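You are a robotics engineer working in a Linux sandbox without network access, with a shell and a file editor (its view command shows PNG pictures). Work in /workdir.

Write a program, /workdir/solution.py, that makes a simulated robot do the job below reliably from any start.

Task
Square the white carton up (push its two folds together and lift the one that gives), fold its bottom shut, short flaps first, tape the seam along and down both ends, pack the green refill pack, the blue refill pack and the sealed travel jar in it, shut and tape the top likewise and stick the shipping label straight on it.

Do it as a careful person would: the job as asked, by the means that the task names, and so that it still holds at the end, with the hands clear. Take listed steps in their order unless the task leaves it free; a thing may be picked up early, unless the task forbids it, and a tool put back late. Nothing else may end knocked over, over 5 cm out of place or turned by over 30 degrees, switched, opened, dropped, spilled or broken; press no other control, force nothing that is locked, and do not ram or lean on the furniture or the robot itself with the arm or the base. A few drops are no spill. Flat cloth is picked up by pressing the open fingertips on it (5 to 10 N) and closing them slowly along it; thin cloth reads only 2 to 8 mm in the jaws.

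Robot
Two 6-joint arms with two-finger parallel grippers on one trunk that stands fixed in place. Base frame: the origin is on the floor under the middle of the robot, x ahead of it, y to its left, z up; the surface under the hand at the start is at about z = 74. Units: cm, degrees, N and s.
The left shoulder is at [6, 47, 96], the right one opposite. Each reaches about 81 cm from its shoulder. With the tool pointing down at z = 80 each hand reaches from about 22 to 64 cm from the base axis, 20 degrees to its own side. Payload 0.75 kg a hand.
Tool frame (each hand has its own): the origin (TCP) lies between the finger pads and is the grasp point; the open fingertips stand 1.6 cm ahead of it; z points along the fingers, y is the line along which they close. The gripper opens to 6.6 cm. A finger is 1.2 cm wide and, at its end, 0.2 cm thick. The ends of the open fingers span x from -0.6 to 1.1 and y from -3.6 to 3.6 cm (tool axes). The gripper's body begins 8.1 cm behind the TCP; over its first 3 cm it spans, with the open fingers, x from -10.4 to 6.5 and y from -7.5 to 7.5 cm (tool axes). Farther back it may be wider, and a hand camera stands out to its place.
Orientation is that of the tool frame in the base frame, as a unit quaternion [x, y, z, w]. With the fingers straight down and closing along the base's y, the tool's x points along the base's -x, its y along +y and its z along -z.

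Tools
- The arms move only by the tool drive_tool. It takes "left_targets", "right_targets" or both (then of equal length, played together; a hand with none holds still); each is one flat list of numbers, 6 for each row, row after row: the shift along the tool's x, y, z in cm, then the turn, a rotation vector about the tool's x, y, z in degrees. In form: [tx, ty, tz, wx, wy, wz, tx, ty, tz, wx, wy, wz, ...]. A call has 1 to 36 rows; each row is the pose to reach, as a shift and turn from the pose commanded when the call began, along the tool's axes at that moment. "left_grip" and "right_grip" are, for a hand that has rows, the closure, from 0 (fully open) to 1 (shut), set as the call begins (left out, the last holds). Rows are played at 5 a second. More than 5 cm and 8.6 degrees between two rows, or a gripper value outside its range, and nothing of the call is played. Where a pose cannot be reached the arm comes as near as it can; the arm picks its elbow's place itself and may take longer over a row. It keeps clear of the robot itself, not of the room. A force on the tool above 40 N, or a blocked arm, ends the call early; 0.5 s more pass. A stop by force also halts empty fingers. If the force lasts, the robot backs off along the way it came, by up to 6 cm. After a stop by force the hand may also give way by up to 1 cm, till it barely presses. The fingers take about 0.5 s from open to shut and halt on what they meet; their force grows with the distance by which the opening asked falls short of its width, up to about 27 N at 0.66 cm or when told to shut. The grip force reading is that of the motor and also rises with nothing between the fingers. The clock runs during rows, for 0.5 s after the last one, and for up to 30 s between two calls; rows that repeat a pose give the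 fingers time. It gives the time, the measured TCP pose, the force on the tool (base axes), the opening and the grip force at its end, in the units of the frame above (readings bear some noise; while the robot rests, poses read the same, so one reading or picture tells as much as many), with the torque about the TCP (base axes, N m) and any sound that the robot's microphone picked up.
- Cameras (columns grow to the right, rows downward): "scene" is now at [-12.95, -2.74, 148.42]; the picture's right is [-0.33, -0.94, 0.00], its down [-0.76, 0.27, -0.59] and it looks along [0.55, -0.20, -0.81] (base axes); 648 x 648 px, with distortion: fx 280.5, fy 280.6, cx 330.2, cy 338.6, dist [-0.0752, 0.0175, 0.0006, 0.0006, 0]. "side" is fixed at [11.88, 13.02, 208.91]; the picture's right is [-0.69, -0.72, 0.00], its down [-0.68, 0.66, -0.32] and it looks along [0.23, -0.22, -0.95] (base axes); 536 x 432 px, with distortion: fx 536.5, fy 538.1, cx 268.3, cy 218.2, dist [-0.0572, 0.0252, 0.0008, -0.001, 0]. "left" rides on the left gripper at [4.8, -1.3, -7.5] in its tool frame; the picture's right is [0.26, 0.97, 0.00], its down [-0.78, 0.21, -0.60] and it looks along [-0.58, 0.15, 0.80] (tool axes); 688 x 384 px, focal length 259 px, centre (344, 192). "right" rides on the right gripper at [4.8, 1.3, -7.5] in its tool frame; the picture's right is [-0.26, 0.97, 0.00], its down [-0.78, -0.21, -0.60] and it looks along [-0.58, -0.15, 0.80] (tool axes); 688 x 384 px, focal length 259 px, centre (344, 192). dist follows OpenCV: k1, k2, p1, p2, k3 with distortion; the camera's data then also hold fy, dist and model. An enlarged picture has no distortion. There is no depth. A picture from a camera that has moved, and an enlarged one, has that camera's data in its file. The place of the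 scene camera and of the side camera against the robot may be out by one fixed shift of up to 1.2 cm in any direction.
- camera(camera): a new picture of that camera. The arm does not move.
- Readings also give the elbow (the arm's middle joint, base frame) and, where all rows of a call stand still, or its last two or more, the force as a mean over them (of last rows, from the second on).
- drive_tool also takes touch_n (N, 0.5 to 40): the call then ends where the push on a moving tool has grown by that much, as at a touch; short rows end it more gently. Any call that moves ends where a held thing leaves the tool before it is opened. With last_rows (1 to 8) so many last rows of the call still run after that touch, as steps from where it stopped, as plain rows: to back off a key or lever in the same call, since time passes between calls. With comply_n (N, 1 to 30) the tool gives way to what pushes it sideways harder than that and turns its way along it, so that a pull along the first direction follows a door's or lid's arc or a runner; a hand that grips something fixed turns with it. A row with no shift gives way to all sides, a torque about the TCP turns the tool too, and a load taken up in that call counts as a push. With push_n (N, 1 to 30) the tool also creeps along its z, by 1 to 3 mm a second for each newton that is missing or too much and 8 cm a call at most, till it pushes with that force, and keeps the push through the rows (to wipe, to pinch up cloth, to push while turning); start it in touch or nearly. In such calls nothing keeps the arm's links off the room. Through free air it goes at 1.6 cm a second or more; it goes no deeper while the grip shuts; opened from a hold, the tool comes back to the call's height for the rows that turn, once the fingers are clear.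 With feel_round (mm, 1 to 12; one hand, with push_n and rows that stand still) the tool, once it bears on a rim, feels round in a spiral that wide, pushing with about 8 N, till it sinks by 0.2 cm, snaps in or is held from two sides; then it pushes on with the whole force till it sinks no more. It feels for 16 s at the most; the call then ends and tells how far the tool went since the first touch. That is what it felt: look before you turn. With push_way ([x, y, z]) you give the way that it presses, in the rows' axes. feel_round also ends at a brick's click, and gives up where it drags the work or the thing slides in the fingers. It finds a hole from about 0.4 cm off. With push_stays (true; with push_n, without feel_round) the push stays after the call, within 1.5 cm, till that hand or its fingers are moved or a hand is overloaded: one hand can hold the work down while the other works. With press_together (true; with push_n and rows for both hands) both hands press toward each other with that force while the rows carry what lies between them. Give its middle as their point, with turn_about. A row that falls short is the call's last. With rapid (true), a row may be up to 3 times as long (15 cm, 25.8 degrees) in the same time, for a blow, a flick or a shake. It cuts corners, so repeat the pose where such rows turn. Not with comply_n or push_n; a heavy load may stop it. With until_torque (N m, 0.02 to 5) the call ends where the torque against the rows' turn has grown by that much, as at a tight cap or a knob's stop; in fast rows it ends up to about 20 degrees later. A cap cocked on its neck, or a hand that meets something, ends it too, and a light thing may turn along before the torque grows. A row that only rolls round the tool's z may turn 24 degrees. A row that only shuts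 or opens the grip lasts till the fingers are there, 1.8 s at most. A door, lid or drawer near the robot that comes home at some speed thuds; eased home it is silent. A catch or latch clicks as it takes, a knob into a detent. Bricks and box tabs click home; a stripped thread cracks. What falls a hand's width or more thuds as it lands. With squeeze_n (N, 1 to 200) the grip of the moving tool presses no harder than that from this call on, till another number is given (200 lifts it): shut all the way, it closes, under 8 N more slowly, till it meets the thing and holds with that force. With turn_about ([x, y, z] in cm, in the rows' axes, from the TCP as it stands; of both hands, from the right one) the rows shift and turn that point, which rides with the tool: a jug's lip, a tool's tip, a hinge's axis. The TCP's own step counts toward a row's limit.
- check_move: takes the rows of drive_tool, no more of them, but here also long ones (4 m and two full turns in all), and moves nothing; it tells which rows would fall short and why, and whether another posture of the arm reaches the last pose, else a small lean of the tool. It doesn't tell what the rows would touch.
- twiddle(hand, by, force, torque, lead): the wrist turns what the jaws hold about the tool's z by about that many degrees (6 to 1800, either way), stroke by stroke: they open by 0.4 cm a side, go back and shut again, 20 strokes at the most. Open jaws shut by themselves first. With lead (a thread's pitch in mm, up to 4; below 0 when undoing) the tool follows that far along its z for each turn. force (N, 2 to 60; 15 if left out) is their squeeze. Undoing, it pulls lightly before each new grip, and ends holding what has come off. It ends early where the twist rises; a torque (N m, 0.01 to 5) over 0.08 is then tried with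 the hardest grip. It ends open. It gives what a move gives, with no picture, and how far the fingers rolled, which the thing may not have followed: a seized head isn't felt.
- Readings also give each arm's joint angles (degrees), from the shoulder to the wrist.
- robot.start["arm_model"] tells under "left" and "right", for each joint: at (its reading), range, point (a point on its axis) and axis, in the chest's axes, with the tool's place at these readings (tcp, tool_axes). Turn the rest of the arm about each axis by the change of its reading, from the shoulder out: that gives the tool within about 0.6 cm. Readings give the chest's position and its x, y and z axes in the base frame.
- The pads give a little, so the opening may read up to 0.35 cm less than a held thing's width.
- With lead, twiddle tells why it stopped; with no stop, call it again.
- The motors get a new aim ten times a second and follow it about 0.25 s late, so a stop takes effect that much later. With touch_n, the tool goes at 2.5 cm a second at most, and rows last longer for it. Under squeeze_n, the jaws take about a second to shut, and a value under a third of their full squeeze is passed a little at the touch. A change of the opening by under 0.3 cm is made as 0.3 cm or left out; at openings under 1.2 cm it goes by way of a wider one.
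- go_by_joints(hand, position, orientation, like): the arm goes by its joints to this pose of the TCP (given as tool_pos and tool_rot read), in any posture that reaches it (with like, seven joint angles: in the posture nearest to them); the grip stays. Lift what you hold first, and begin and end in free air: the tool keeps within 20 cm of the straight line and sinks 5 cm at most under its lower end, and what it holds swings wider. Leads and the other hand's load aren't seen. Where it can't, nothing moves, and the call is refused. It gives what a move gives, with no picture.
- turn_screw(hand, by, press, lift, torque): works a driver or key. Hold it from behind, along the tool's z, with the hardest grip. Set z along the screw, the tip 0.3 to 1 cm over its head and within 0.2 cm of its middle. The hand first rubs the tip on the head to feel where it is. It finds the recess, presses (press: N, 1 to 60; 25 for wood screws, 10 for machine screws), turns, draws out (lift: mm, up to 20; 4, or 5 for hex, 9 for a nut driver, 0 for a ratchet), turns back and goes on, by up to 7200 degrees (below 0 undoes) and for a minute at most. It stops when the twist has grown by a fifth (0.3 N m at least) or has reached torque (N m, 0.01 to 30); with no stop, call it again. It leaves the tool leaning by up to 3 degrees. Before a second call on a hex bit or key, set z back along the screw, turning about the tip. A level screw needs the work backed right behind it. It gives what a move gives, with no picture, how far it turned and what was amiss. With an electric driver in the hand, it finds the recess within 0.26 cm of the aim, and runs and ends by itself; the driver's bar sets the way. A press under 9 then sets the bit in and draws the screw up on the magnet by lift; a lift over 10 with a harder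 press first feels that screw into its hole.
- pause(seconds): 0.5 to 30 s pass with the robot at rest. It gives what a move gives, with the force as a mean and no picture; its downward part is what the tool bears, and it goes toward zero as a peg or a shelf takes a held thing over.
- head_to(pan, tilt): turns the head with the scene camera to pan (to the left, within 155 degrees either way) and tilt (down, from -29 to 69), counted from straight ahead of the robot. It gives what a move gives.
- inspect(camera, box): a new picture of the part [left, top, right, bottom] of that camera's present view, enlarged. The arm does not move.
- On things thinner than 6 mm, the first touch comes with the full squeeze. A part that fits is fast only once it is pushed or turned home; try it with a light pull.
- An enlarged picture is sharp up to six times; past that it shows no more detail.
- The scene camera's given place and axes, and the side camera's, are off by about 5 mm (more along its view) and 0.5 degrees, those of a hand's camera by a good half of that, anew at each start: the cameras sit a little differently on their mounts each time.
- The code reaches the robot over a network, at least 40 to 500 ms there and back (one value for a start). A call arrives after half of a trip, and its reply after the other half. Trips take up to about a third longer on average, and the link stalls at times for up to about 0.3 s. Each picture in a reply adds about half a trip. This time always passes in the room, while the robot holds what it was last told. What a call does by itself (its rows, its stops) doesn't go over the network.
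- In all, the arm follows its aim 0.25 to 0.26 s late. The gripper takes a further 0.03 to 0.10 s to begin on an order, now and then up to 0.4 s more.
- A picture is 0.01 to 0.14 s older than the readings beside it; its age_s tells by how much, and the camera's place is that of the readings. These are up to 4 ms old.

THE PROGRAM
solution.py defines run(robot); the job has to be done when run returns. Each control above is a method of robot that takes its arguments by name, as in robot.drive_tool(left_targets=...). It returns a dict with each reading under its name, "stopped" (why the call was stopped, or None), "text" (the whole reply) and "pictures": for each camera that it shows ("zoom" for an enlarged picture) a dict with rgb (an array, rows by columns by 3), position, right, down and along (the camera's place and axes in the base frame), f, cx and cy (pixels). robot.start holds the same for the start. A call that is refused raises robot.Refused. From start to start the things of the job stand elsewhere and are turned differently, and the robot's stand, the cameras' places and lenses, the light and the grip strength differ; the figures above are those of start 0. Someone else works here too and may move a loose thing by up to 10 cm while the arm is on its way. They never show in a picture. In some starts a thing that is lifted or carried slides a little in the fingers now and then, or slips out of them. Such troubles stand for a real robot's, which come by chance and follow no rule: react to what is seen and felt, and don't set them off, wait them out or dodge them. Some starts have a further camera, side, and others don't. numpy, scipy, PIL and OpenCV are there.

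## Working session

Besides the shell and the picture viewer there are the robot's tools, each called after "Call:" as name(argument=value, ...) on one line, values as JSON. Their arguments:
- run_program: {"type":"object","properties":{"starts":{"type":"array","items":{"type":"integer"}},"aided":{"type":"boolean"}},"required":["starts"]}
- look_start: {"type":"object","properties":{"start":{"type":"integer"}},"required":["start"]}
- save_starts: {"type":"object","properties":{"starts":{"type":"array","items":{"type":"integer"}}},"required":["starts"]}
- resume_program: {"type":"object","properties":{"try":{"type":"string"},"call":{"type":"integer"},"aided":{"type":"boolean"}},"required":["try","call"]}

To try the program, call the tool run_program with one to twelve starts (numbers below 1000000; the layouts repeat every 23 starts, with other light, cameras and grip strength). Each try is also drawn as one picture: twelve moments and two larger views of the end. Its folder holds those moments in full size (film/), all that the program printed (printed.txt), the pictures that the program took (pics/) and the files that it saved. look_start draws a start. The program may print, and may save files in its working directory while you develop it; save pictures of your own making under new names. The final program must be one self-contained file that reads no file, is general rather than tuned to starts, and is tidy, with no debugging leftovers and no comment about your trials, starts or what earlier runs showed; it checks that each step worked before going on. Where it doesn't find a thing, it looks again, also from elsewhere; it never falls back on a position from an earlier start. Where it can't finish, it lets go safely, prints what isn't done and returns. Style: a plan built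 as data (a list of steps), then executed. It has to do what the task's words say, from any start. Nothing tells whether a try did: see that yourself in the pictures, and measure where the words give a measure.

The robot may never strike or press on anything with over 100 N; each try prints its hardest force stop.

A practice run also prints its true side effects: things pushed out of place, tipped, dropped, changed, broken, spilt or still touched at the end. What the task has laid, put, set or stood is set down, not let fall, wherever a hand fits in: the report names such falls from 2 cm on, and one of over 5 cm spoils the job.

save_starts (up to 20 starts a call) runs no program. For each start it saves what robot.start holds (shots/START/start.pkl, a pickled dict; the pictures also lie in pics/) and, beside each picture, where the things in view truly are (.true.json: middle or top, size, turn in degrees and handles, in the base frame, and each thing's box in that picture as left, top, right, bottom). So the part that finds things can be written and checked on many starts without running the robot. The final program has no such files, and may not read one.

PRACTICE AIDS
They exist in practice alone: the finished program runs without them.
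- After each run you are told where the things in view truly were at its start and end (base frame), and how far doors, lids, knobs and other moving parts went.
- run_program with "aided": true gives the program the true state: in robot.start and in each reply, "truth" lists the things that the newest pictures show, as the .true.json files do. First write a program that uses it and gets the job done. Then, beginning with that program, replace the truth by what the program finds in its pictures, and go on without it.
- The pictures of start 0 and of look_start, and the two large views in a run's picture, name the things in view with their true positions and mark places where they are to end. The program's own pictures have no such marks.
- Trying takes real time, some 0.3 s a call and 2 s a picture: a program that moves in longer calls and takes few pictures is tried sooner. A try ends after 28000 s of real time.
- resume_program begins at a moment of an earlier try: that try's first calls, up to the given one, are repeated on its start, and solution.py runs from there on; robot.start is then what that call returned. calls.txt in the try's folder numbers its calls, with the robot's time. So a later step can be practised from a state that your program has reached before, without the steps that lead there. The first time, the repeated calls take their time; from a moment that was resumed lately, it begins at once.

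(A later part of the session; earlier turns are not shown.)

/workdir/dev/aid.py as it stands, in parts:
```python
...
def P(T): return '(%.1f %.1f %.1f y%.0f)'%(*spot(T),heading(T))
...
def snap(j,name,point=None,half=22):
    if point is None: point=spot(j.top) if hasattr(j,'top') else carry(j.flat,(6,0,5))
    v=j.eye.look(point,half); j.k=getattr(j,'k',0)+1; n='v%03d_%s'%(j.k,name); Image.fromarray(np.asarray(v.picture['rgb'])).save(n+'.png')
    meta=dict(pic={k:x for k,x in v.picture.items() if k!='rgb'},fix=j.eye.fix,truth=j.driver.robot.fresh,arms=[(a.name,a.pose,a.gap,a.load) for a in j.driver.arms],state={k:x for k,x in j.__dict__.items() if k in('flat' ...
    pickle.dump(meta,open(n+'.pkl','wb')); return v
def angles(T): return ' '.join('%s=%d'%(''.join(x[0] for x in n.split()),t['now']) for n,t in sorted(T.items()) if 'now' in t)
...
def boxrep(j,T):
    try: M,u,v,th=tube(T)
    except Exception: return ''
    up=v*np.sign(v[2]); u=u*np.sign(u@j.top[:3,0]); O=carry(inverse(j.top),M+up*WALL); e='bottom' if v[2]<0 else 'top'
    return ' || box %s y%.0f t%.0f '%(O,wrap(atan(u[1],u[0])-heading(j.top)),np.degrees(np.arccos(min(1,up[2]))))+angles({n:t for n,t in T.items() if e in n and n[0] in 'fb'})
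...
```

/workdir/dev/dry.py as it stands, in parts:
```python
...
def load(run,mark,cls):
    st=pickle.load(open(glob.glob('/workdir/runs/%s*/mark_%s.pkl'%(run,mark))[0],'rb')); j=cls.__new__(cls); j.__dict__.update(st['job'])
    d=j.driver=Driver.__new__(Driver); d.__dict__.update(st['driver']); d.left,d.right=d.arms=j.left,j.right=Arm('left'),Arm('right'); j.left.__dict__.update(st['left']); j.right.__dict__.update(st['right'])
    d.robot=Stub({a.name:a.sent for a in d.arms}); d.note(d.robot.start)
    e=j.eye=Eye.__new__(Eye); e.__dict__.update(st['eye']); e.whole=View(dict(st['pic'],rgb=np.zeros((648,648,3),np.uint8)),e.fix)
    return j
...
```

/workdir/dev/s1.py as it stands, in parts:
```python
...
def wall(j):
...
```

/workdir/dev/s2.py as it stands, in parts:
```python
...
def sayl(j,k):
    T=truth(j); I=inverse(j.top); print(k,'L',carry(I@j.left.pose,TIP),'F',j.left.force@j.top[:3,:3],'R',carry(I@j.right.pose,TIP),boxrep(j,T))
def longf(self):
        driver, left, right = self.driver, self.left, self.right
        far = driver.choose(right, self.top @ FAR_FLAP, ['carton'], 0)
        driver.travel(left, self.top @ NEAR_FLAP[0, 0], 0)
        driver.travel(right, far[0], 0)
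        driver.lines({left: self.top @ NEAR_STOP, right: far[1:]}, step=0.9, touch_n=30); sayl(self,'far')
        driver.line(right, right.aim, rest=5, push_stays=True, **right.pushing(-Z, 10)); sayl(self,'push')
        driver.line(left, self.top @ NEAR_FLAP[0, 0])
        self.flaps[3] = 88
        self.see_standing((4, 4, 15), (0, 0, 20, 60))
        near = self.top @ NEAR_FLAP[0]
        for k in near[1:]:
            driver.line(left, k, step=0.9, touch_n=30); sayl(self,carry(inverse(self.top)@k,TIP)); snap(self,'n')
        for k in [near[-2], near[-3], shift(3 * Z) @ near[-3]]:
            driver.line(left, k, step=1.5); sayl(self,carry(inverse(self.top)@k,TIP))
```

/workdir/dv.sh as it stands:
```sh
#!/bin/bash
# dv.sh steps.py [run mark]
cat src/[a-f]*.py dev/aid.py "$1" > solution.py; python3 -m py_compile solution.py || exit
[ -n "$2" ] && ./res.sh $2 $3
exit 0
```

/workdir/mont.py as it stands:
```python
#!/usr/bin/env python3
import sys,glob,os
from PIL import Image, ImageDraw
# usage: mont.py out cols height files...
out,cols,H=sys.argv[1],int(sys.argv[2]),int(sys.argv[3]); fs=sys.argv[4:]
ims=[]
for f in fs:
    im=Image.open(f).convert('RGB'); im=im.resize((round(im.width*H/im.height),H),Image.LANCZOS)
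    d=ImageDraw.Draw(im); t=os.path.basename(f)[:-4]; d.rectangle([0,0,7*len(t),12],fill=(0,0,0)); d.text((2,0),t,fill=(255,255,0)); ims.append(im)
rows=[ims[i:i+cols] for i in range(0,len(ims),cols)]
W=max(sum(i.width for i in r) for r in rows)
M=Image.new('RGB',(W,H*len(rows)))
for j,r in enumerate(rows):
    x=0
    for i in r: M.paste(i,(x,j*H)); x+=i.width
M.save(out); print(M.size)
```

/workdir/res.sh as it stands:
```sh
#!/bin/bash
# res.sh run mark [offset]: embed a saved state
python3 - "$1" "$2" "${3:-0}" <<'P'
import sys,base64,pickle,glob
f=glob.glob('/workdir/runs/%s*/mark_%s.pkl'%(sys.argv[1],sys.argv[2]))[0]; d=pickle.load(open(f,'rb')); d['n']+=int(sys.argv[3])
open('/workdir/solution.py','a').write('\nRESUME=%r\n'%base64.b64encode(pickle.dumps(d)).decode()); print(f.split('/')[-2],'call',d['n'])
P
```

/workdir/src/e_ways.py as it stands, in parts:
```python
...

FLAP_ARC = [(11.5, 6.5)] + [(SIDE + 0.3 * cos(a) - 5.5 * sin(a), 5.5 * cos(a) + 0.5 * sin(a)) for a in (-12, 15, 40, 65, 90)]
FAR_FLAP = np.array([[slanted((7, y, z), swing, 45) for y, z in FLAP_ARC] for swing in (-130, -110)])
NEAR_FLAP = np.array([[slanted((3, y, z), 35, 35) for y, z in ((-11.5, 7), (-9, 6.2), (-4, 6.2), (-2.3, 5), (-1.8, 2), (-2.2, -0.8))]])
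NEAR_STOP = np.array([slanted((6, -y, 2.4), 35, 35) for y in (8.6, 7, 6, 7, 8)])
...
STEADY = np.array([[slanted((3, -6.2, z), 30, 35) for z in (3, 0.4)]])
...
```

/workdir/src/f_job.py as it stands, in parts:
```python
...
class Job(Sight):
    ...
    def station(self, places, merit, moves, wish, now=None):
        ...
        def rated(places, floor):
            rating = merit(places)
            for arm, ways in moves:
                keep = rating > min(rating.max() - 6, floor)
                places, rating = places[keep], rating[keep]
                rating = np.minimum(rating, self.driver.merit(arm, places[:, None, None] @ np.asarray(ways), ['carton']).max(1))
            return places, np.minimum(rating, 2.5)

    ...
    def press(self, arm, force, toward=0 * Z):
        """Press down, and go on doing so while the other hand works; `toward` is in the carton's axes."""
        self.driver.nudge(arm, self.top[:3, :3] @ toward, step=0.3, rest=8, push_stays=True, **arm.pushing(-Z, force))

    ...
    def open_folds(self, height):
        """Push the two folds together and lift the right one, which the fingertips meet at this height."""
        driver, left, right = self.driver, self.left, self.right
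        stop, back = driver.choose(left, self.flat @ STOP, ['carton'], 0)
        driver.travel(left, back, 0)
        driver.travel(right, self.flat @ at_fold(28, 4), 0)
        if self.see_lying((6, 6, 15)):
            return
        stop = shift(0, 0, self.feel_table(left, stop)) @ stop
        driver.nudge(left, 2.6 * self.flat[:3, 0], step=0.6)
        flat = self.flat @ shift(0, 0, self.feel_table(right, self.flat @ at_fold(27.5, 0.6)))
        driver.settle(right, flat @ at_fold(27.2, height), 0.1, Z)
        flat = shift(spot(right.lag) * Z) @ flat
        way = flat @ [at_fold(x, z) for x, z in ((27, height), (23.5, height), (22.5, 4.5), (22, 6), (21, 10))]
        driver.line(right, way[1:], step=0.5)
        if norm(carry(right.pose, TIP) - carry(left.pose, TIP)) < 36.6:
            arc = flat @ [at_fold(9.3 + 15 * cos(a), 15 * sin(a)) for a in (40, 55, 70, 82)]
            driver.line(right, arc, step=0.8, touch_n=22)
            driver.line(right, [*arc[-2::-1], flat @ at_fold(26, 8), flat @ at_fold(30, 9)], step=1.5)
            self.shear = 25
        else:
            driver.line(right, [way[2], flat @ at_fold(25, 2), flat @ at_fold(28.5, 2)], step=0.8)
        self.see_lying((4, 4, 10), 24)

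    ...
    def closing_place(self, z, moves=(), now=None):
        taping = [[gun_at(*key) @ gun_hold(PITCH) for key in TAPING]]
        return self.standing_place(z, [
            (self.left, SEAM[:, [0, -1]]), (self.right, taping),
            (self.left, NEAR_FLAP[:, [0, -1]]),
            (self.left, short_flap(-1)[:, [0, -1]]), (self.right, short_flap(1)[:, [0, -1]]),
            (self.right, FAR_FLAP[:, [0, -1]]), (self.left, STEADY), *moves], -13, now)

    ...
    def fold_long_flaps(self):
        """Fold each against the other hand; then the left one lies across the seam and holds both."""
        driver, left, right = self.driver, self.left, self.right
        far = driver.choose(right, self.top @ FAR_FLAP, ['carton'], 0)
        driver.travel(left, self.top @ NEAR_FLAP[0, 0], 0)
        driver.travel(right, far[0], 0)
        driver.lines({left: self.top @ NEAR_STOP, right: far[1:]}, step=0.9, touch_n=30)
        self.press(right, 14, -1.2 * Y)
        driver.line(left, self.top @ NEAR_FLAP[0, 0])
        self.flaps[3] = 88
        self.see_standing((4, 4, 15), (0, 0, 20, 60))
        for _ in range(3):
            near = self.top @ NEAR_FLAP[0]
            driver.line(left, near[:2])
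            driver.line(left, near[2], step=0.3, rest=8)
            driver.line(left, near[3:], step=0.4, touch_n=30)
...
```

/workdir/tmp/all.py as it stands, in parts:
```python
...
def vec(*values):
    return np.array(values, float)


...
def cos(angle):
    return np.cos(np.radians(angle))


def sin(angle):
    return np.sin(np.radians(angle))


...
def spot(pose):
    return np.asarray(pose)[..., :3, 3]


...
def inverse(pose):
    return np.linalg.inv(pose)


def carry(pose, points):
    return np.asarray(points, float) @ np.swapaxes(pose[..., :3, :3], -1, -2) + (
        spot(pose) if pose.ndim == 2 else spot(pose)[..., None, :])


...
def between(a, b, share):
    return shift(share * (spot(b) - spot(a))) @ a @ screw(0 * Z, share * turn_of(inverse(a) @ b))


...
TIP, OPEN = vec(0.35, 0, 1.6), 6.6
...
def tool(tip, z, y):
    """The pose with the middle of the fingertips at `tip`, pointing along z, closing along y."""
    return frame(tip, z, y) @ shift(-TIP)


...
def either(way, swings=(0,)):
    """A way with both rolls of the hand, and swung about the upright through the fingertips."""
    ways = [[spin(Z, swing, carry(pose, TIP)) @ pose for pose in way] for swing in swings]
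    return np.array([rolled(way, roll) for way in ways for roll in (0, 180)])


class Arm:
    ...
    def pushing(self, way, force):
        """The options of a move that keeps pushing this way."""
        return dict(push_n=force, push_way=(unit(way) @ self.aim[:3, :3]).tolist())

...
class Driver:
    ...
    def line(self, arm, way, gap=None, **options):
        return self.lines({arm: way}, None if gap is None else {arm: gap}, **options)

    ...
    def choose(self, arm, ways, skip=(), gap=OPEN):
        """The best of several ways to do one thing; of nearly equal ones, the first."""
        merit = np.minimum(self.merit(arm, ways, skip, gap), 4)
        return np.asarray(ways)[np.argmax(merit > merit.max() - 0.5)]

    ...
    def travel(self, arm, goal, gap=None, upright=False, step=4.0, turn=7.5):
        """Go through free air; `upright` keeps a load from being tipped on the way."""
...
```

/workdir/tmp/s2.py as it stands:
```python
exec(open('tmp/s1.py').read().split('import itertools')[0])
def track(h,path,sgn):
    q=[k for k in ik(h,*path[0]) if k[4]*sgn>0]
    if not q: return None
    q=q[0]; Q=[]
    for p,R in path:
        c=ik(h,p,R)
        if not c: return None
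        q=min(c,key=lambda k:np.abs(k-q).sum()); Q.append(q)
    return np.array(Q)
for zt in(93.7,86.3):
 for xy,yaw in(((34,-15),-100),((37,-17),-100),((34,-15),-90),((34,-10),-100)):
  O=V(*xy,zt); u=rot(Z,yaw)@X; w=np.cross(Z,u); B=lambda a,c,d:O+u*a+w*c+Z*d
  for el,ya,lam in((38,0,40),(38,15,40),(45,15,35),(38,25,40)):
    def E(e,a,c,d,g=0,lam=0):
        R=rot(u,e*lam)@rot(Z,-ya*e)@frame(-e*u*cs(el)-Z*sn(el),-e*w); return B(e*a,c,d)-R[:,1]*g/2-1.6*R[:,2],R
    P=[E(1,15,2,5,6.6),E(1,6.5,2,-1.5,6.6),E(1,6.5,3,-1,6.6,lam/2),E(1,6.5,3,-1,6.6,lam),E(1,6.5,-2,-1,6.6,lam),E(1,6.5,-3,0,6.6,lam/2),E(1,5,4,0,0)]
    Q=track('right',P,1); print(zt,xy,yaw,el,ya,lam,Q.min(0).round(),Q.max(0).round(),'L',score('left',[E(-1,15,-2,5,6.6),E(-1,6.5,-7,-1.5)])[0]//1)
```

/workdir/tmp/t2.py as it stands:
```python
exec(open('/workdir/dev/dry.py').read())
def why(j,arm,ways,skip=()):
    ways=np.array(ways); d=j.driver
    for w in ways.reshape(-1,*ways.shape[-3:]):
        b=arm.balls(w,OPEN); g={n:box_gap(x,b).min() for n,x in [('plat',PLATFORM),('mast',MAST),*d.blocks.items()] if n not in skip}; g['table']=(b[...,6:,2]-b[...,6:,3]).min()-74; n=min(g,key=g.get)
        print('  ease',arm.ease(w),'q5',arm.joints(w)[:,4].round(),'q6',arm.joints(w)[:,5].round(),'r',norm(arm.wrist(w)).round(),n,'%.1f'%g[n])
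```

Call:
resume_program(try="runs/100_start12", call=197, aided=true)

```text
start 12: the program ran to its end; ended at 664 s after 156 calls; force stops 0; side effects: order box front bottom is still touched; order gun is still touched; picture: runs/113_start12/film.png
truly, at the start (base frame, cm): white carton middle [40.0, -12.5, 74.2], turned -90.0 degrees; refill pack middle [26.2, 9.2, 76.0], turned 78.0 degrees; white carton inside top [34.5, -12.5, 81.8], turned -90.0 degrees; refill pack middle [37.0, 10.0, 76.0], turned -93.0 degrees; sealed travel jar middle [27.2, 27.3, 79.1], turned 106.0 degrees; shipping label middle [50.0, 14.0, 81.5], turned -90.0 degrees; white carton left bottom flap middle [30.5, -9.0, 74.8], turned to 0.0 degrees (shut 90.0, open 0.0); white carton left wall middle [40.0, -9.0, 74.8], turned to 2.0 degrees (shut 90.0, open 0.0); white carton front bottom flap middle [30.1, -12.5, 74.2], turned to 0.0 degrees (shut 90.0, open 0.0); white carton left top flap middle [49.5, -9.0, 74.8], turned to 0.0 degrees (shut 90.0, open 0.0); white carton front top flap middle [49.9, -12.5, 74.2], turned to 0.0 degrees (shut 90.0, open 0.0); white carton back bottom flap middle [30.1, -27.5, 75.1], turned to 0.0 degrees (shut 90.0, open 0.0); white carton back wall middle [40.0, -27.5, 75.1], turned to 178.0 degrees (shut 90.0, open 0.0); white carton back top flap middle [49.9, -27.5, 75.1], turned to 0.0 degrees (shut 90.0, open 0.0); label feeder middle [52.6, 14.0, 77.7], turned -90.0 degrees
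truly, at the end (base frame, cm): white carton middle [27.2, -10.8, 87.2], turned -87.0 degrees; refill pack middle [60.8, 37.8, 76.0], turned 0.0 degrees; white carton inside top [34.7, -10.4, 92.9], turned -87.0 degrees; refill pack middle [43.3, 37.7, 76.0], turned -179.0 degrees; sealed travel jar middle [27.2, 27.3, 79.1], turned 106.0 degrees; shipping label middle [50.0, 14.0, 81.5], turned -90.0 degrees; white carton front bottom flap middle [30.9, -10.6, 93.4], turned to 90.5 degrees (shut 90.0, open 0.0); white carton right bottom flap middle [35.3, -18.2, 92.1], turned to 104.9 degrees (shut 90.0, open 0.0); blue tape gun middle [30.5, -34.4, 104.4], turned 47.0 degrees; white carton back bottom flap middle [38.6, -10.8, 93.6], turned to 90.7 degrees (shut 90.0, open 0.0); white carton right wall middle [35.5, -21.9, 87.4], turned to 87.6 degrees (shut 90.0, open 0.0); white carton left bottom flap middle [34.2, -3.3, 92.3], turned to 102.1 degrees (shut 90.0, open 0.0); white carton front top flap middle [26.1, -10.9, 77.6], turned to -21.1 degrees (shut 90.0, open 0.0); white carton back wall middle [42.6, -10.6, 87.7], turned to 92.4 degrees (shut 90.0, open 0.0); white carton left wall middle [34.3, 0.4, 87.5], turned to 87.6 degrees (shut 90.0, open 0.0); white carton right top flap middle [35.7, -21.9, 78.0], turned to -0.0 degrees (shut 90.0, open 0.0)
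truly, parts that move: white carton left bottom flap turns from 90 (shut) to 0 (open) degrees: 0 at the start, 0 to 115.8 on the way, 102.1 at the end; white carton left wall turns from 90 (shut) to 0 (open) degrees: 2 at the start, 2 to 89.7 on the way, 87.6 at the end; white carton front bottom flap turns from 90 (shut) to 0 (open) degrees: 0 at the start, -1.3 to 90.6 on the way, 90.5 at the end; white carton left top flap turns from 90 (shut) to 0 (open) degrees: 0 at the start, 0 to 1.2 on the way, 1.2 at the end; white carton front top flap turns from 90 (shut) to 0 (open) degrees: 0 at the start, -21.1 to 3.9 on the way, -21.1 at the end; white carton back bottom flap turns from 90 (shut) to 0 (open) degrees: 0 at the start, -1.3 to 92.1 on the way, 90.7 at the end; white carton back wall turns from 90 (shut) to 0 (open) degrees: 178 at the start, 90.3 to 178 on the way, 92.4 at the end; white carton back top flap turns from 90 (shut) to 0 (open) degrees: 0 at the start, 0 to 14.2 on the way, 0.6 at the end
bf=90 0.52
   v29 end grip [-23.9   3.7   0.2] pitch 19 off 5.1 0.0 | roller [9.2 0.9 1.1] lean 51 tilt 1.9 yaw 3.2 || box [ 0.7 -0.3 -0. ] y4 t0 bbf=90 fbf=90
#11 seam done: call 305 t=611 cpu 2 margin 2.4
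   [307 drive_tool]  ['heard: rip']
   v30 held q 0.85 err [-0.2  0.2 -0.1] grip [-24.1   3.5   0.1] pitch 20 off -1.5 0.0 | roller [13.5  1.2  0.5] lean 65 tilt 3.0 yaw 2.8
near fk [12.7  0.5 -0.1] [-24.1   3.7   0.2] pitch 18 off 0.3 -0.2 | roller [12.6  1.   0.5] lean 69 t 1.0 y 4.4 || box [ 0.3 -0.3 -0. ] y5 t0 bbf=90 fbf=90 0.09
on fk [11.2 -0.1 -0.5] [-24.1   3.6   0.1] pitch 15 off 0.7 0.0 | roller [11.1  1.5  0.4] lean 71 t 2.0 y 6.8 || box [-1.1 -0.4 -0. ] y7 t0 bbf=90 fbf=90 0.38
   v31 held q 0.86 err [ 0.3  0.5 -0.6] grip [-24.1   3.7   0.2] pitch 15 off 1.3 0.0 | roller [11.1  1.6  0.5] lean 72 tilt 2.1 yaw 7.4
-1 fk [10.9 -0.  -0.9] [-24.    3.7   0.4] pitch 8 off 4.0 1.0 | roller [10.3  2.1  0.7] lean 70 t 3.8 y 7.6 || box [-1.8 -0.2 -0. ] y9 t0 bbf=90 fbf=90 0.61
-2.5 fk [11.   0.1 -2. ] [-24.    3.7   0.4] pitch 7 off 6.4 0.5 | roller [10.   2.6  0.6] lean 73 t 3.9 y 8.5 || box [-2.   0.2 -0. ] y10 t0 bbf=90 fbf=90 1.12
-4 fk [10.7  0.6 -3.2] [-23.8   3.7   0.3] pitch 6 off 9.0 1.6 | roller [9.5 3.5 0.4] lean 76 t 5.0 y 9.6 || box [-2.4  1.  -0.1] y10 t0 bbf=90 fbf=90 2.02
-5.5 fk [10.8  0.1 -5.6] [-23.8   3.5   0.2] pitch 4 off 14.3 3.2 | roller [9.1 3.9 0.4] lean 82 t 6.8 y 11.5 || box [-2.8  1.3 -0.1] y11 t0 bbf=90 fbf=90 2.21
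   v32 down grip [-23.8   3.6   0.2] pitch 5 off 15.0 3.6 | roller [9.  3.8 0.6] lean 82 tilt 7.1 yaw 11.0 || box [-2.8  1.3 -0.1] y11 t0 bbf=90 fbf=90
55 fk [ 9.6 -1.  -5.5] [-23.6   3.5  -0.1] pitch 1 off 15.5 2.9 | roller [7.  4.4 0.8] lean 73 t 10.9 y 11.2 || box [-3.5  1.6 -0.3] y13 t1 bbf=90 fbf=90 1.97
45 fk [ 8.7 -0.6 -5.1] [-23.6   3.4  -0.2] pitch 1 off 15.8 2.7 | roller [5.  4.7 0.9] lean 64 t 11.9 y 8.8 || box [-3.5  1.7 -0.3] y13 t1 bbf=90 fbf=90 2.42
35 fk [ 8.6 -0.  -4.7] [-23.5   3.4  -0.2] pitch -0 off 17.0 3.3 | roller [3.8 5.5 1.1] lean 56 t 15.0 y 7.0 || box [-3.6  1.7 -0.3] y13 t1 bbf=90 fbf=90 2.2
25 fk [ 8.5  0.4 -4.4] [-23.5   3.4  -0.3] pitch -1 off 19.0 3.3 | roller [2.1 6.2 1.3] lean 49 t 17.1 y 5.1 || box [-3.6  1.7 -0.3] y13 t1 bbf=90 fbf=90 2.19
   [350 drive_tool]  ['heard: snap']
   v33 off grip [-23.6   3.4  -0.7] pitch 2 off -7.2 0.2 | roller [22.   3.9 -3.9] lean 16 tilt 10.0 yaw 4.6 || box [-3.5  1.6 -0.2] y12 t2 bbf=90 fbf=90
#12 finish done: call 353 t=662 cpu 3 margin 2.4
```

```bash
cd /workdir && cat runs/113_start12/printed.txt | cut -c1-200 | head -24
```

```text
   v19 top (30.9 -12.9 93.7 y-97) sh 90 [98. 98.  8. 90.] q 0.57 true (31.2 -12.8 y-95) z 93.6 tilt 0 sh 89 bbf=91 fbf=1 lbf=102 rbf=105
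   v20 top (33.2 -12.9 93.7 y-95) sh 90 [98. 98.  9. 90.] q 0.55 true (33.9 -13.0 y-94) z 93.6 tilt 1 sh 89 bbf=91 fbf=3 lbf=103 rbf=112
   v21 top (33.3 -13.2 93.7 y-94) sh 90 [98. 98. 34. 90.] q 0.77 true (33.8 -13.1 y-95) z 93.6 tilt 1 sh 90 bbf=91 fbf=31 lbf=112 rbf=116
   v22 top (32.5 -13.9 93.7 y-100) sh 90 [98. 98. 88. 90.] q 0.53 true (32.6 -13.8 y-98) z 93.6 tilt 0 sh 87 bbf=90 fbf=87 lbf=103 rbf=105
#7 fold_long_flaps done: call 229 t=503 cpu 4 margin 2.4
   v23 hand gun (55.5 -54.8 76.9 y11) -> (56.2 -54.9 76.9 y12) q 0.85 true (55.5 -55.7 76.9 y10)
#8 take_gun done: call 241 t=530 cpu 1 margin 2.4
   v24 held q 0.86 err [-0.   0.  -0.3] grip [-23.6   3.6   0.1] pitch 22 off -0.1 -0.5 | roller [19.7  1.3  3.6] lean 33 tilt 1.8 yaw 1.5
   v25 held q 0.85 err [ 0.4 -0.2 -0.2] grip [-23.7   3.6  -0.2] pitch 23 off -0.2 -1.5 | roller [-14.4  -0.   -3.6] lean 16 tilt 0.0 yaw 1.3
#9 reach_wall done: call 253 t=550 cpu 2 margin 2.4
left tip [3.  2.9 0.8]
   [258 drive_tool]  ['heard: rip']
0 fk [-7.8  0.6  0.2] [-23.9   3.7  -0.1] pitch 22 off 6.0 0.7 | roller [-10.6   1.    0.8] lean 24 t 1.0 y -1.4 || box [ 0.6 -0.2 -0. ] y4 t0 bbf=90 fbf=87 0.07
   v26 held q 0.86 err [ 0.2 -0.2 -0.2] grip [-23.8   3.7  -0.1] pitch 21 off 5.5 1.7 | roller [-10.1   1.2   1.1] lean 23 tilt 2.1 yaw -1.9
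   v27 held q 0.87 err [ 0.1 -0.2 -0.2] grip [-23.8   3.6  -0. ] pitch 20 off 1.7 0.0 | roller [-8.5  1.3  1.5] lean 20 tilt 2.9 yaw -0.1
top fk [-8.2  1.2  1.4] [-23.9   3.6  -0.1] pitch 21 off 0.8 0.2 | roller [-7.9  1.1  1.5] lean 20 t 3.0 y -0.4 || box [ 0.6 -0.2 -0. ] y4 t0 bbf=90 fbf=87 -0.08
#10 wall done: call 275 t=577 cpu 2 margin 2.4
   v28 held q 0.87 err [ 0.1 -0.1 -0.1] grip [-23.9   3.7  -0. ] pitch 21 off 1.1 -2.0 | roller [-8.   1.2  1.5] lean 21 tilt 2.9 yaw 1.9
left tip [ 3.9 -6.   0.8]
(-6, 1.3, 24) fk [-6.3 -0.2  1.1] [-23.9   3.7  -0. ] pitch 19 off 2.6 0.2 | roller [-7.   0.6  1.4] lean 27 t 2.0 y 1.8 || box [ 0.7 -0.3 -0. ] y4 t0 bbf=90 fbf=90 0.21
(-3, 1.3, 27) fk [-2.9 -0.   1. ] [-23.9   3.6  -0. ] pitch 19 off 2.9 0.2 | roller [-3.7  0.7  1.4] lean 30 t 2.0 y 2.1 || box [ 0.7 -0.3 -0. ] y4 t0 bbf=90 fbf=90 0.18
   [291 drive_tool]  ['heard: snap, rip']
(1, 1.3, 30) fk [ 0.8 -0.1  0.9] [-23.8   3.6   0. ] pitch 19 off 2.6 0.0 | roller [0.2 0.7 1.4] lean 33 t 1.9 y 2.5 || box [ 0.7 -0.3 -0. ] y4 t0 bbf=90 fbf=90 0.24
   [294 drive_tool]  ['heard: rip']
```

```bash
cd /workdir && cat > tmp/t3.py <<'EOF'
exec(open('/workdir/tmp/t2.py').read())
for run in ('101','110','112','113'):
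  top=None
  for f in sorted(glob.glob('/workdir/runs/%s_start12/v0*_top.pkl'%run)):
    m=pickle.load(open(f,'rb'))
    if top is None: top=m['state']['top']
    I=inverse(top); print(run,f[-12:],'box',spot(I@m['state']['top']),'L',carry(I@m['arms'][0][1],TIP),'R',carry(I@m['arms'][1][1],TIP))
EOF
python3 tmp/t3.py;  cat runs/113_start12/printed.txt | cut -c1-200 | sed -n 24,34p; python3 mont.py tmp/m.png 4 440 runs/113_start12/v020_top.png runs/113_start12/v022_top.png runs/113_start12/v029_end.png runs/113_start12/v033_off.png
```

```text
101 v019_top.pkl box [0. 0. 0.] L [ 1.4 -9.8  6. ] R [2.6 4.5 0.7]
101 v020_top.pkl box [-0.   2.1  0. ] L [ 2.  -5.4  6. ] R [1.9 4.  0.3]
101 v021_top.pkl box [-0.  -0.5  0. ] L [-0.8  5.2  0.8] R [57.7 -3.3 12.3]
110 v019_top.pkl box [-0. -0.  0.] L [  3.3 -10.1   6.4] R [7.2 4.1 0.4]
110 v020_top.pkl box [-0.1  2.7  0. ] L [ 3.3 -5.1  5.6] R [6.5 3.8 0.2]
110 v021_top.pkl box [-0.1  1.   0. ] L [3.6 5.3 0.7] R [57.8 -3.6 12.4]
112 v019_top.pkl box [0. 0. 0.] L [  3.1 -10.6   5.7] R [6.2 3.3 0.4]
112 v020_top.pkl box [0.  2.3 0. ] L [ 3.4 -4.7  7.3] R [6.1 3.7 0.1]
112 v021_top.pkl box [-0.1  2.2  0. ] L [ 2.9 -1.5  7.5] R [6.1 3.4 0.1]
112 v022_top.pkl box [-0.1  2.3  0. ] L [4.  4.5 0.3] R [57.6 -3.7 12.5]
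113 v019_top.pkl box [ 0. -0.  0.] L [  3.3 -10.5   5.7] R [6.1 2.2 0.4]
113 v020_top.pkl box [-0.2  2.3  0. ] L [ 3.5 -4.8  7.3] R [ 6.2  2.6 -0.1]
113 v021_top.pkl box [-0.   2.4  0. ] L [ 2.9 -1.5  7.2] R [ 6.2  2.4 -0.2]
113 v022_top.pkl box [0.8 1.7 0. ] L [3.9 4.4 0.8] R [57.7 -2.  12.2]
   [294 drive_tool]  ['heard: rip']
(5, 1.3, 33) fk [ 5.  -0.   0.8] [-23.8   3.6   0. ] pitch 19 off 2.8 0.7 | roller [4.3 0.7 1.3] lean 36 t 2.1 y 1.7 || box [ 0.7 -0.3 -0. ] y4 t0 bbf=90 fbf=90 0.41
   [297 drive_tool]  ['heard: rip']
(8, 1.3, 38) fk [8.  0.2 0.5] [-23.9   3.6   0. ] pitch 20 off 3.4 1.0 | roller [7.1 0.9 1.2] lean 42 t 2.1 y 1.7 || box [ 0.7 -0.3 -0. ] y4 t0 bbf=90 fbf=90 0.61
   [300 drive_tool]  ['heard: rip']
(10.3, 1.3, 45) fk [10.5  0.2 -0.1] [-23.9   3.7   0.2] pitch 19 off 5.1 0.0 | roller [9.2 0.9 1.1] lean 51 t 1.9 y 3.2 || box [ 0.7 -0.3 -0. ] y4 t0 bbf=90 fbf=90 0.52
   v29 end grip [-23.9   3.7   0.2] pitch 19 off 5.1 0.0 | roller [9.2 0.9 1.1] lean 51 tilt 1.9 yaw 3.2 || box [ 0.7 -0.3 -0. ] y4 t0 bbf=90 fbf=90
#11 seam done: call 305 t=611 cpu 2 margin 2.4
   [307 drive_tool]  ['heard: rip']
   v30 held q 0.85 err [-0.2  0.2 -0.1] grip [-24.1   3.5   0.1] pitch 20 off -1.5 0.0 | roller [13.5  1.2  0.5] lean 65 tilt 3.0 yaw 2.8
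near fk [12.7  0.5 -0.1] [-24.1   3.7   0.2] pitch 18 off 0.3 -0.2 | roller [12.6  1.   0.5] lean 69 t 1.0 y 4.4 || box [ 0.3 -0.3 -0. ] y5 t0 bbf=90 fbf=90 0.09
(1760, 440)
```

View /workdir/tmp/m.png

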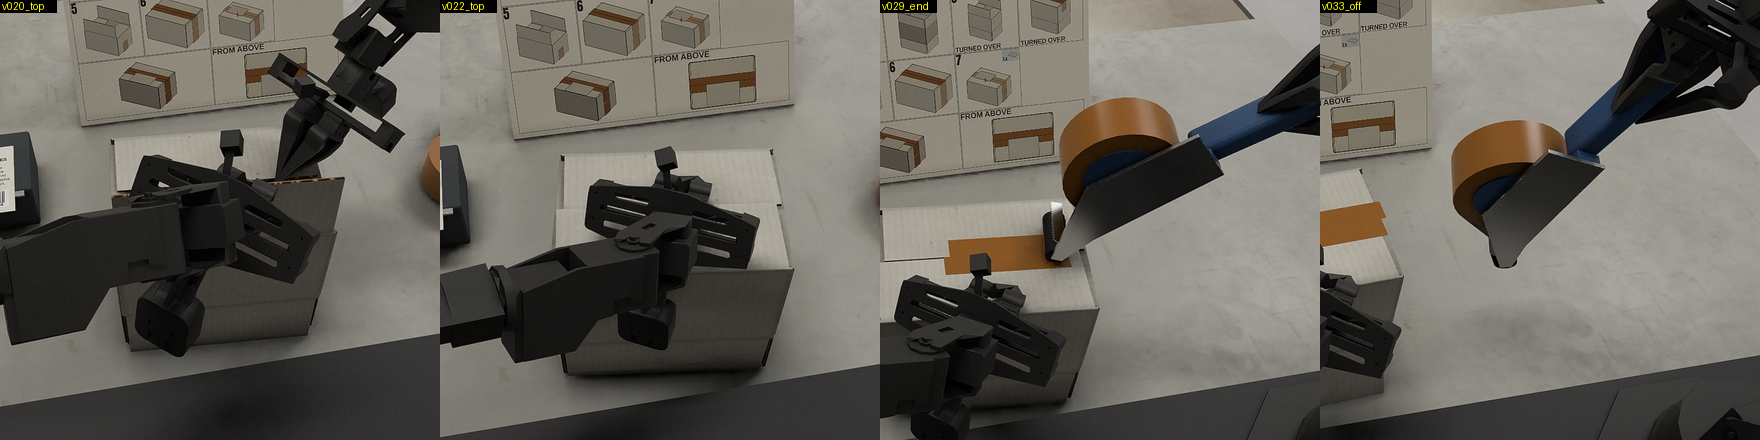

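```bash
cd /workdir && python3 - <<'EOF'
s=open('src/e_ways.py').read()
a=s.index("FLAP_ARC = "); b=s.index("NEAR_FLAP = ")
s=s[:a]+'''def astride(tips, out):
    """The open hand with one fingertip at these places, the other farther `out` and lower: behind a wall."""
    across = out * cos(22) - Z * sin(22)
    return either([tool(vec(*tip) + across * OPEN / 2, -out * sin(22) - Z * cos(22), out) for tip in tips])


FAR_FLAP = astride([(7, y, z) for y, z in ((11.5, 6.8), (9.1, 5.9), (6.3, 5.8), (4.3, 4.8), (2.6, 2.8), (1.6, 0.5))], Y)
LEFT_STOP = astride([(x, 0, z) for x, z in ((-7.5, 6), (-7, 1.2), (-5.3, 1.2), (-5.3, 0.3))], -X)
'''+s[b:]
s=s.replace("((-11.5, 7), (-9, 6.2), (-4, 6.2), (-2.3, 5), (-1.8, 2), (-2.2, -0.8))","((-11.5, 7.3), (-9, 6.7), (-4, 6), (-1.8, 4.8), (-1.3, 2), (-2, -0.8))")
open('src/e_ways.py','w').write(s)
s=open('src/f_job.py').read()
s=s.replace("far = driver.choose(right, self.top @ FAR_FLAP, ['carton'], 0)","far = driver.choose(right, self.top @ FAR_FLAP, ['carton'])")
s=s.replace("driver.travel(right, far[0], 0)","driver.travel(right, far[0], OPEN)")
s=s.replace("(self.left, STEADY), *moves]","(self.left, STEADY), (self.left, LEFT_STOP[:, [0, -1]]), *moves]")
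s=s.replace("self.press(right, 14, -1.2 * Y)","self.press(right, 12, -0.6 * Y)")
open('src/f_job.py','w').write(s)
s=open('dev/s2.py').read()
s=s.replace("['carton'], 0)","['carton'])").replace("far[0], 0)","far[0], OPEN)").replace("driver.line(right, right.aim, rest=5, push_stays=True, **right.pushing(-Z, 10))","self.press(right, 12, -0.6 * Y)")
s=s.replace("driver.line(left, k, step=0.9, touch_n=30); sayl(self,carry(inverse(self.top)@k,TIP)); snap(self,'n')","driver.line(left, k, step=0.5, touch_n=30); sayl(self,carry(inverse(self.top)@k,TIP))\n        snap(self,'n')")
s=s.replace("for k in near[1:]:","for k in [near[1],between(near[1],near[2],.5),near[2],between(near[2],near[3],.5),*near[3:]]:")
s=s.replace("'R',carry(I@j.right.pose,TIP),boxrep(j,T))","'R',carry(I@j.right.pose,TIP),'F',j.right.force@j.top[:3,:3],boxrep(j,T),angles({n:t for n,t in T.items() if 'top' in n or n=='right wall'}))")
open('dev/s2.py','w').write(s)
EOF
cat > tmp/t3.py <<'EOF'
exec(open('/workdir/tmp/t2.py').read())
j=load('100',6,Dry); print(P(j.top))
for n,a,w in (('stop',j.left,LEFT_STOP),('far',j.right,FAR_FLAP)): print(n); why(j,a,j.top@w,['carton'])
print(P(j.closing_place(j.top[2,3])),j.margin)
EOF
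python3 tmp/t3.py; ./dv.sh dev/s2.py 100 6
```

```text
(31.6 -12.7 93.7 y-95)
stop
  ease [4.7 6.1 4.8 5.1] q5 [71. 63. 65. 63.] q6 [-49. -47. -49. -48.] r [54. 53. 54. 54.] feeder 18.3
  ease [5.1 6.5 5.2 5.5] q5 [70. 62. 64. 63.] q6 [131. 132. 131. 131.] r [54. 52. 54. 53.] feeder 18.4
far
  ease [0.4 2.6 4.7 6.3 7.6 8.8] q5 [117. 110. 105. 101.  96.  91.] q6 [127. 126. 127. 128. 128. 127.] r [59. 56. 54. 52. 50. 49.] leaflet 9.3
  ease [0.1 2.2 4.4 6.2 7.5 8.7] q5 [118. 110. 106. 101.  96.  91.] q6 [-52. -53. -52. -51. -51. -52.] r [59. 57. 55. 53. 51. 49.] leaflet 9.2
(32.0 -14.5 93.7 y-100) 1.0669237609164952
100_start12 call 197
```

```bash
cd /workdir && python3 - <<'EOF'
s=open('src/e_ways.py').read()
a=s.index("def astride(tips"); b=s.index("NEAR_FLAP = ")
s=s[:a]+'''def astride(tip, out, lean=22):
    """The open hand with one fingertip at this place, the other farther `out` and lower: behind a wall."""
    return tool(vec(*tip) + (out * cos(lean) - Z * sin(lean)) * OPEN / 2, -out * sin(lean) - Z * cos(lean), out)


FAR_FLAP = np.array([[astride((7, y, z), Y, lean) for y, z, lean in (
    (11.3, 6.8, 3), (9.4, 5.9, 7), (6.5, 5.8, 12), (4.3, 4.8, 17), (2.6, 2.8, 22), (1.6, 0.5, 22))]])
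LEFT_STOP = either([astride((x, 0, z), -X) for x, z in ((-7.5, 6), (-7, 1.2), (-5.3, 1.2), (-5.3, 0.3))])
'''+s[b:]
open('src/e_ways.py','w').write(s)
EOF
python3 tmp/t3.py; ./dv.sh dev/s2.py 100 6
```

```text
(31.6 -12.7 93.7 y-95)
stop
  ease [4.7 6.1 4.8 5.1] q5 [71. 63. 65. 63.] q6 [-49. -47. -49. -48.] r [54. 53. 54. 54.] feeder 18.3
  ease [5.1 6.5 5.2 5.5] q5 [70. 62. 64. 63.] q6 [131. 132. 131. 131.] r [54. 52. 54. 53.] feeder 18.4
far
  ease [4.4 5.3 6.4 7.3 7.6 8.8] q5 [95. 95. 96. 97. 96. 91.] q6 [127. 128. 128. 129. 128. 127.] r [55. 54. 53. 52. 50. 49.] leaflet 13.0
(30.5 -13.0 93.7 y-90) 1.2571296001693426
100_start12 call 197
```

Call:
resume_program(try="runs/100_start12", call=197, aided=true)

```text
start 12: the program ran to its end; ended at 480 s after 44 calls; force stops 0; side effects: order box back bottom is still touched; picture: runs/114_start12/film.png
truly, at the start (base frame, cm): white carton middle [40.0, -12.5, 74.2], turned -90.0 degrees; refill pack middle [26.2, 9.2, 76.0], turned 78.0 degrees; white carton inside top [34.5, -12.5, 81.8], turned -90.0 degrees; refill pack middle [37.0, 10.0, 76.0], turned -93.0 degrees; sealed travel jar middle [27.2, 27.3, 79.1], turned 106.0 degrees; shipping label middle [50.0, 14.0, 81.5], turned -90.0 degrees; white carton left bottom flap middle [30.5, -9.0, 74.8], turned to 0.0 degrees (shut 90.0, open 0.0); white carton left wall middle [40.0, -9.0, 74.8], turned to 2.0 degrees (shut 90.0, open 0.0); white carton front bottom flap middle [30.1, -12.5, 74.2], turned to 0.0 degrees (shut 90.0, open 0.0); white carton left top flap middle [49.5, -9.0, 74.8], turned to 0.0 degrees (shut 90.0, open 0.0); white carton front top flap middle [49.9, -12.5, 74.2], turned to 0.0 degrees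 (shut 90.0, open 0.0); white carton back bottom flap middle [30.1, -27.5, 75.1], turned to 0.0 degrees (shut 90.0, open 0.0); white carton back wall middle [40.0, -27.5, 75.1], turned to 178.0 degrees (shut 90.0, open 0.0); white carton back top flap middle [49.9, -27.5, 75.1], turned to 0.0 degrees (shut 90.0, open 0.0); label feeder middle [52.6, 14.0, 77.7], turned -90.0 degrees
truly, at the end (base frame, cm): white carton middle [23.4, -11.8, 87.6], turned -96.0 degrees; refill pack middle [60.8, 37.8, 76.0], turned 0.0 degrees; white carton inside top [31.0, -12.6, 93.1], turned -96.0 degrees; refill pack middle [43.3, 37.7, 76.0], turned -179.0 degrees; sealed travel jar middle [27.2, 27.3, 79.1], turned 106.0 degrees; shipping label middle [50.0, 14.0, 81.5], turned -90.0 degrees; white carton front bottom flap middle [26.3, -12.1, 96.2], turned to 49.0 degrees (shut 90.0, open 0.0); white carton right bottom flap middle [30.3, -20.2, 92.3], turned to 105.0 degrees (shut 90.0, open 0.0); white carton back bottom flap middle [34.9, -13.3, 93.6], turned to 91.0 degrees (shut 90.0, open 0.0); white carton right wall middle [29.9, -23.9, 87.6], turned to 88.7 degrees (shut 90.0, open 0.0); white carton back wall middle [38.7, -13.7, 87.6], turned to 91.3 degrees (shut 90.0, open 0.0); white carton left bottom flap middle [31.7, -5.3, 92.5], turned to 102.1 degrees (shut 90.0, open 0.0); white carton right top flap middle [29.9, -23.9, 78.1], turned to -0.0 degrees (shut 90.0, open 0.0); white carton back top flap middle [38.8, -13.7, 77.8], turned to -2.0 degrees (shut 90.0, open 0.0); white carton left wall middle [32.2, -1.6, 87.6], turned to 88.7 degrees (shut 90.0, open 0.0); white carton front top flap middle [23.7, -11.9, 77.8], turned to 3.8 degrees (shut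 90.0, open 0.0)
truly, parts that move: white carton left bottom flap turns from 90 (shut) to 0 (open) degrees: 0 at the start, 0 to 102.2 on the way, 102.1 at the end; white carton left wall turns from 90 (shut) to 0 (open) degrees: 2 at the start, 2 to 88.7 on the way, 88.7 at the end; white carton front bottom flap turns from 90 (shut) to 0 (open) degrees: 0 at the start, -1.3 to 90.4 on the way, 49 at the end; white carton left top flap turns from 90 (shut) to 0 (open) degrees: 0 at the start, 0 to 1.2 on the way, 1.2 at the end; white carton front top flap turns from 90 (shut) to 0 (open) degrees: 0 at the start, 0 to 3.8 on the way, 3.8 at the end; white carton back bottom flap turns from 90 (shut) to 0 (open) degrees: 0 at the start, -1.3 to 91 on the way, 91 at the end; white carton back wall turns from 90 (shut) to 0 (open) degrees: 178 at the start, 91.3 to 178 on the way, 91.3 at the end; white carton back top flap turns from 90 (shut) to 0 (open) degrees: 0 at the start, -2 to 0.8 on the way, -2 at the end
far L [ 6.4 -8.7  2. ] F [ 8.7 -0.3  0.8] R [ 7.6  5.5 -0.6] F [-2.9 10.4  6. ]  || box [ 0.2 -0.3 -0. ] y-0 t0 bbf=83 fbf=3 btf=0 ftf=1 rtf=0 rw=87
push L [ 6.4 -8.9  2. ] F [ 6.7 -0.2  0.3] R [ 7.5  5.1 -1.2] F [-1.4 10.6 15.3]  || box [ 0.1 -0.5 -0. ] y-0 t0 bbf=90 fbf=3 btf=0 ftf=3 rtf=0 rw=87
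   v19 top (30.9 -13.2 93.7 y-95) sh 90 [98. 98. 12. 93.] q 0.53 true (31.1 -12.7 y-95) z 93.6 tilt 0 sh 87 bbf=90 fbf=1 lbf=102 rbf=104
[ 3.  -9.   6.7] L [ 2.8 -9.   6.5] F [-9.3 -2.4 -1. ] R [ 6.9  5.6 -1.2] F [ 0.9  6.9 14.9]  || box [-0.5  0.  -0. ] y0 t0 bbf=90 fbf=1 btf=-1 ftf=3 rtf=0 rw=87
[ 3.  -6.5  6.4] L [ 3.2 -7.7  6.5] F [-12.5  -5.5  -0.7] R [ 6.9  5.6 -1.2] F [ 0.2  5.6 14.4]  || box [-0.5  0.  -0. ] y0 t0 bbf=90 fbf=6 btf=-1 ftf=3 rtf=0 rw=87
[ 3. -4.  6.] L [ 3.8 -6.5  6.2] F [-15.2  -9.4   1.1] R [ 6.9  5.7 -1.2] F [ 0.6  6.4 14.9]  || box [-0.4  0.1 -0. ] y0 t0 bbf=90 fbf=16 btf=-1 ftf=3 rtf=0 rw=87
[ 3.  -2.9  5.4] L [ 3.8 -5.4  5.8] F [-13.7  -8.5   2.9] R [ 6.9  5.7 -1.2] F [ 0.4  6.5 14.7]  || box [-0.4  0.1 -0. ] y0 t0 bbf=90 fbf=26 btf=-1 ftf=3 rtf=0 rw=87
[ 3.  -1.8  4.8] L [ 3.9 -4.3  5.2] F [-15.7  -8.5   1.5] R [ 6.9  5.7 -1.2] F [ 0.4  6.6 14.6]  || box [-0.4  0.2 -0. ] y-0 t0 bbf=90 fbf=37 btf=0 ftf=2 rtf=0 rw=88
[ 3.  -1.3  2. ] L [ 4.  -2.8  3.7] F [ 4.  -2.4  8.2] R [ 6.8  5.7 -1.2] F [ 1.3  6.3 14.4]  || box [-0.4  0.2 -0. ] y-0 t0 bbf=90 fbf=59 btf=-1 ftf=2 rtf=0 rw=88
[ 3.  -2.  -0.8] L [ 3.3 -2.   0.8] F [ 2.  -0.9  7. ] R [ 6.8  5.7 -1.2] F [ 1.5  4.8 15. ]  || box [-0.4  0.1 -0. ] y-0 t0 bbf=90 fbf=90 btf=-1 ftf=3 rtf=0 rw=88
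[ 3.  -1.3  2. ] L [ 3.1 -1.4  1.2] F [-1.6 -0.7 -2. ] R [ 6.8  5.6 -1.2] F [ 1.4  3.5 14.7]  || box [-0.4  0.1 -0. ] y-0 t0 bbf=91 fbf=86 btf=-1 ftf=3 rtf=0 rw=88
[ 3.  -1.8  4.8] L [ 2.9 -1.8  3.3] F [ 2.3  0.6 -3.1] R [ 6.8  5.6 -1.2] F [ 1.5  4.4 15.1]  || box [-0.4  0.1 -0. ] y-0 t0 bbf=91 fbf=66 btf=-1 ftf=3 rtf=0 rw=88
[ 3.  -1.8  7.8] L [ 3.  -1.8  5.8] F [ 2.4  0.4 -7. ] R [ 6.8  5.6 -1.2] F [ 1.5  3.8 15.2]  || box [-0.4  0.1 -0. ] y-0 t0 bbf=91 fbf=49 btf=-1 ftf=3 rtf=0 rw=88
#7 longf done: call 241 t=479 cpu 2 margin 2.4
```

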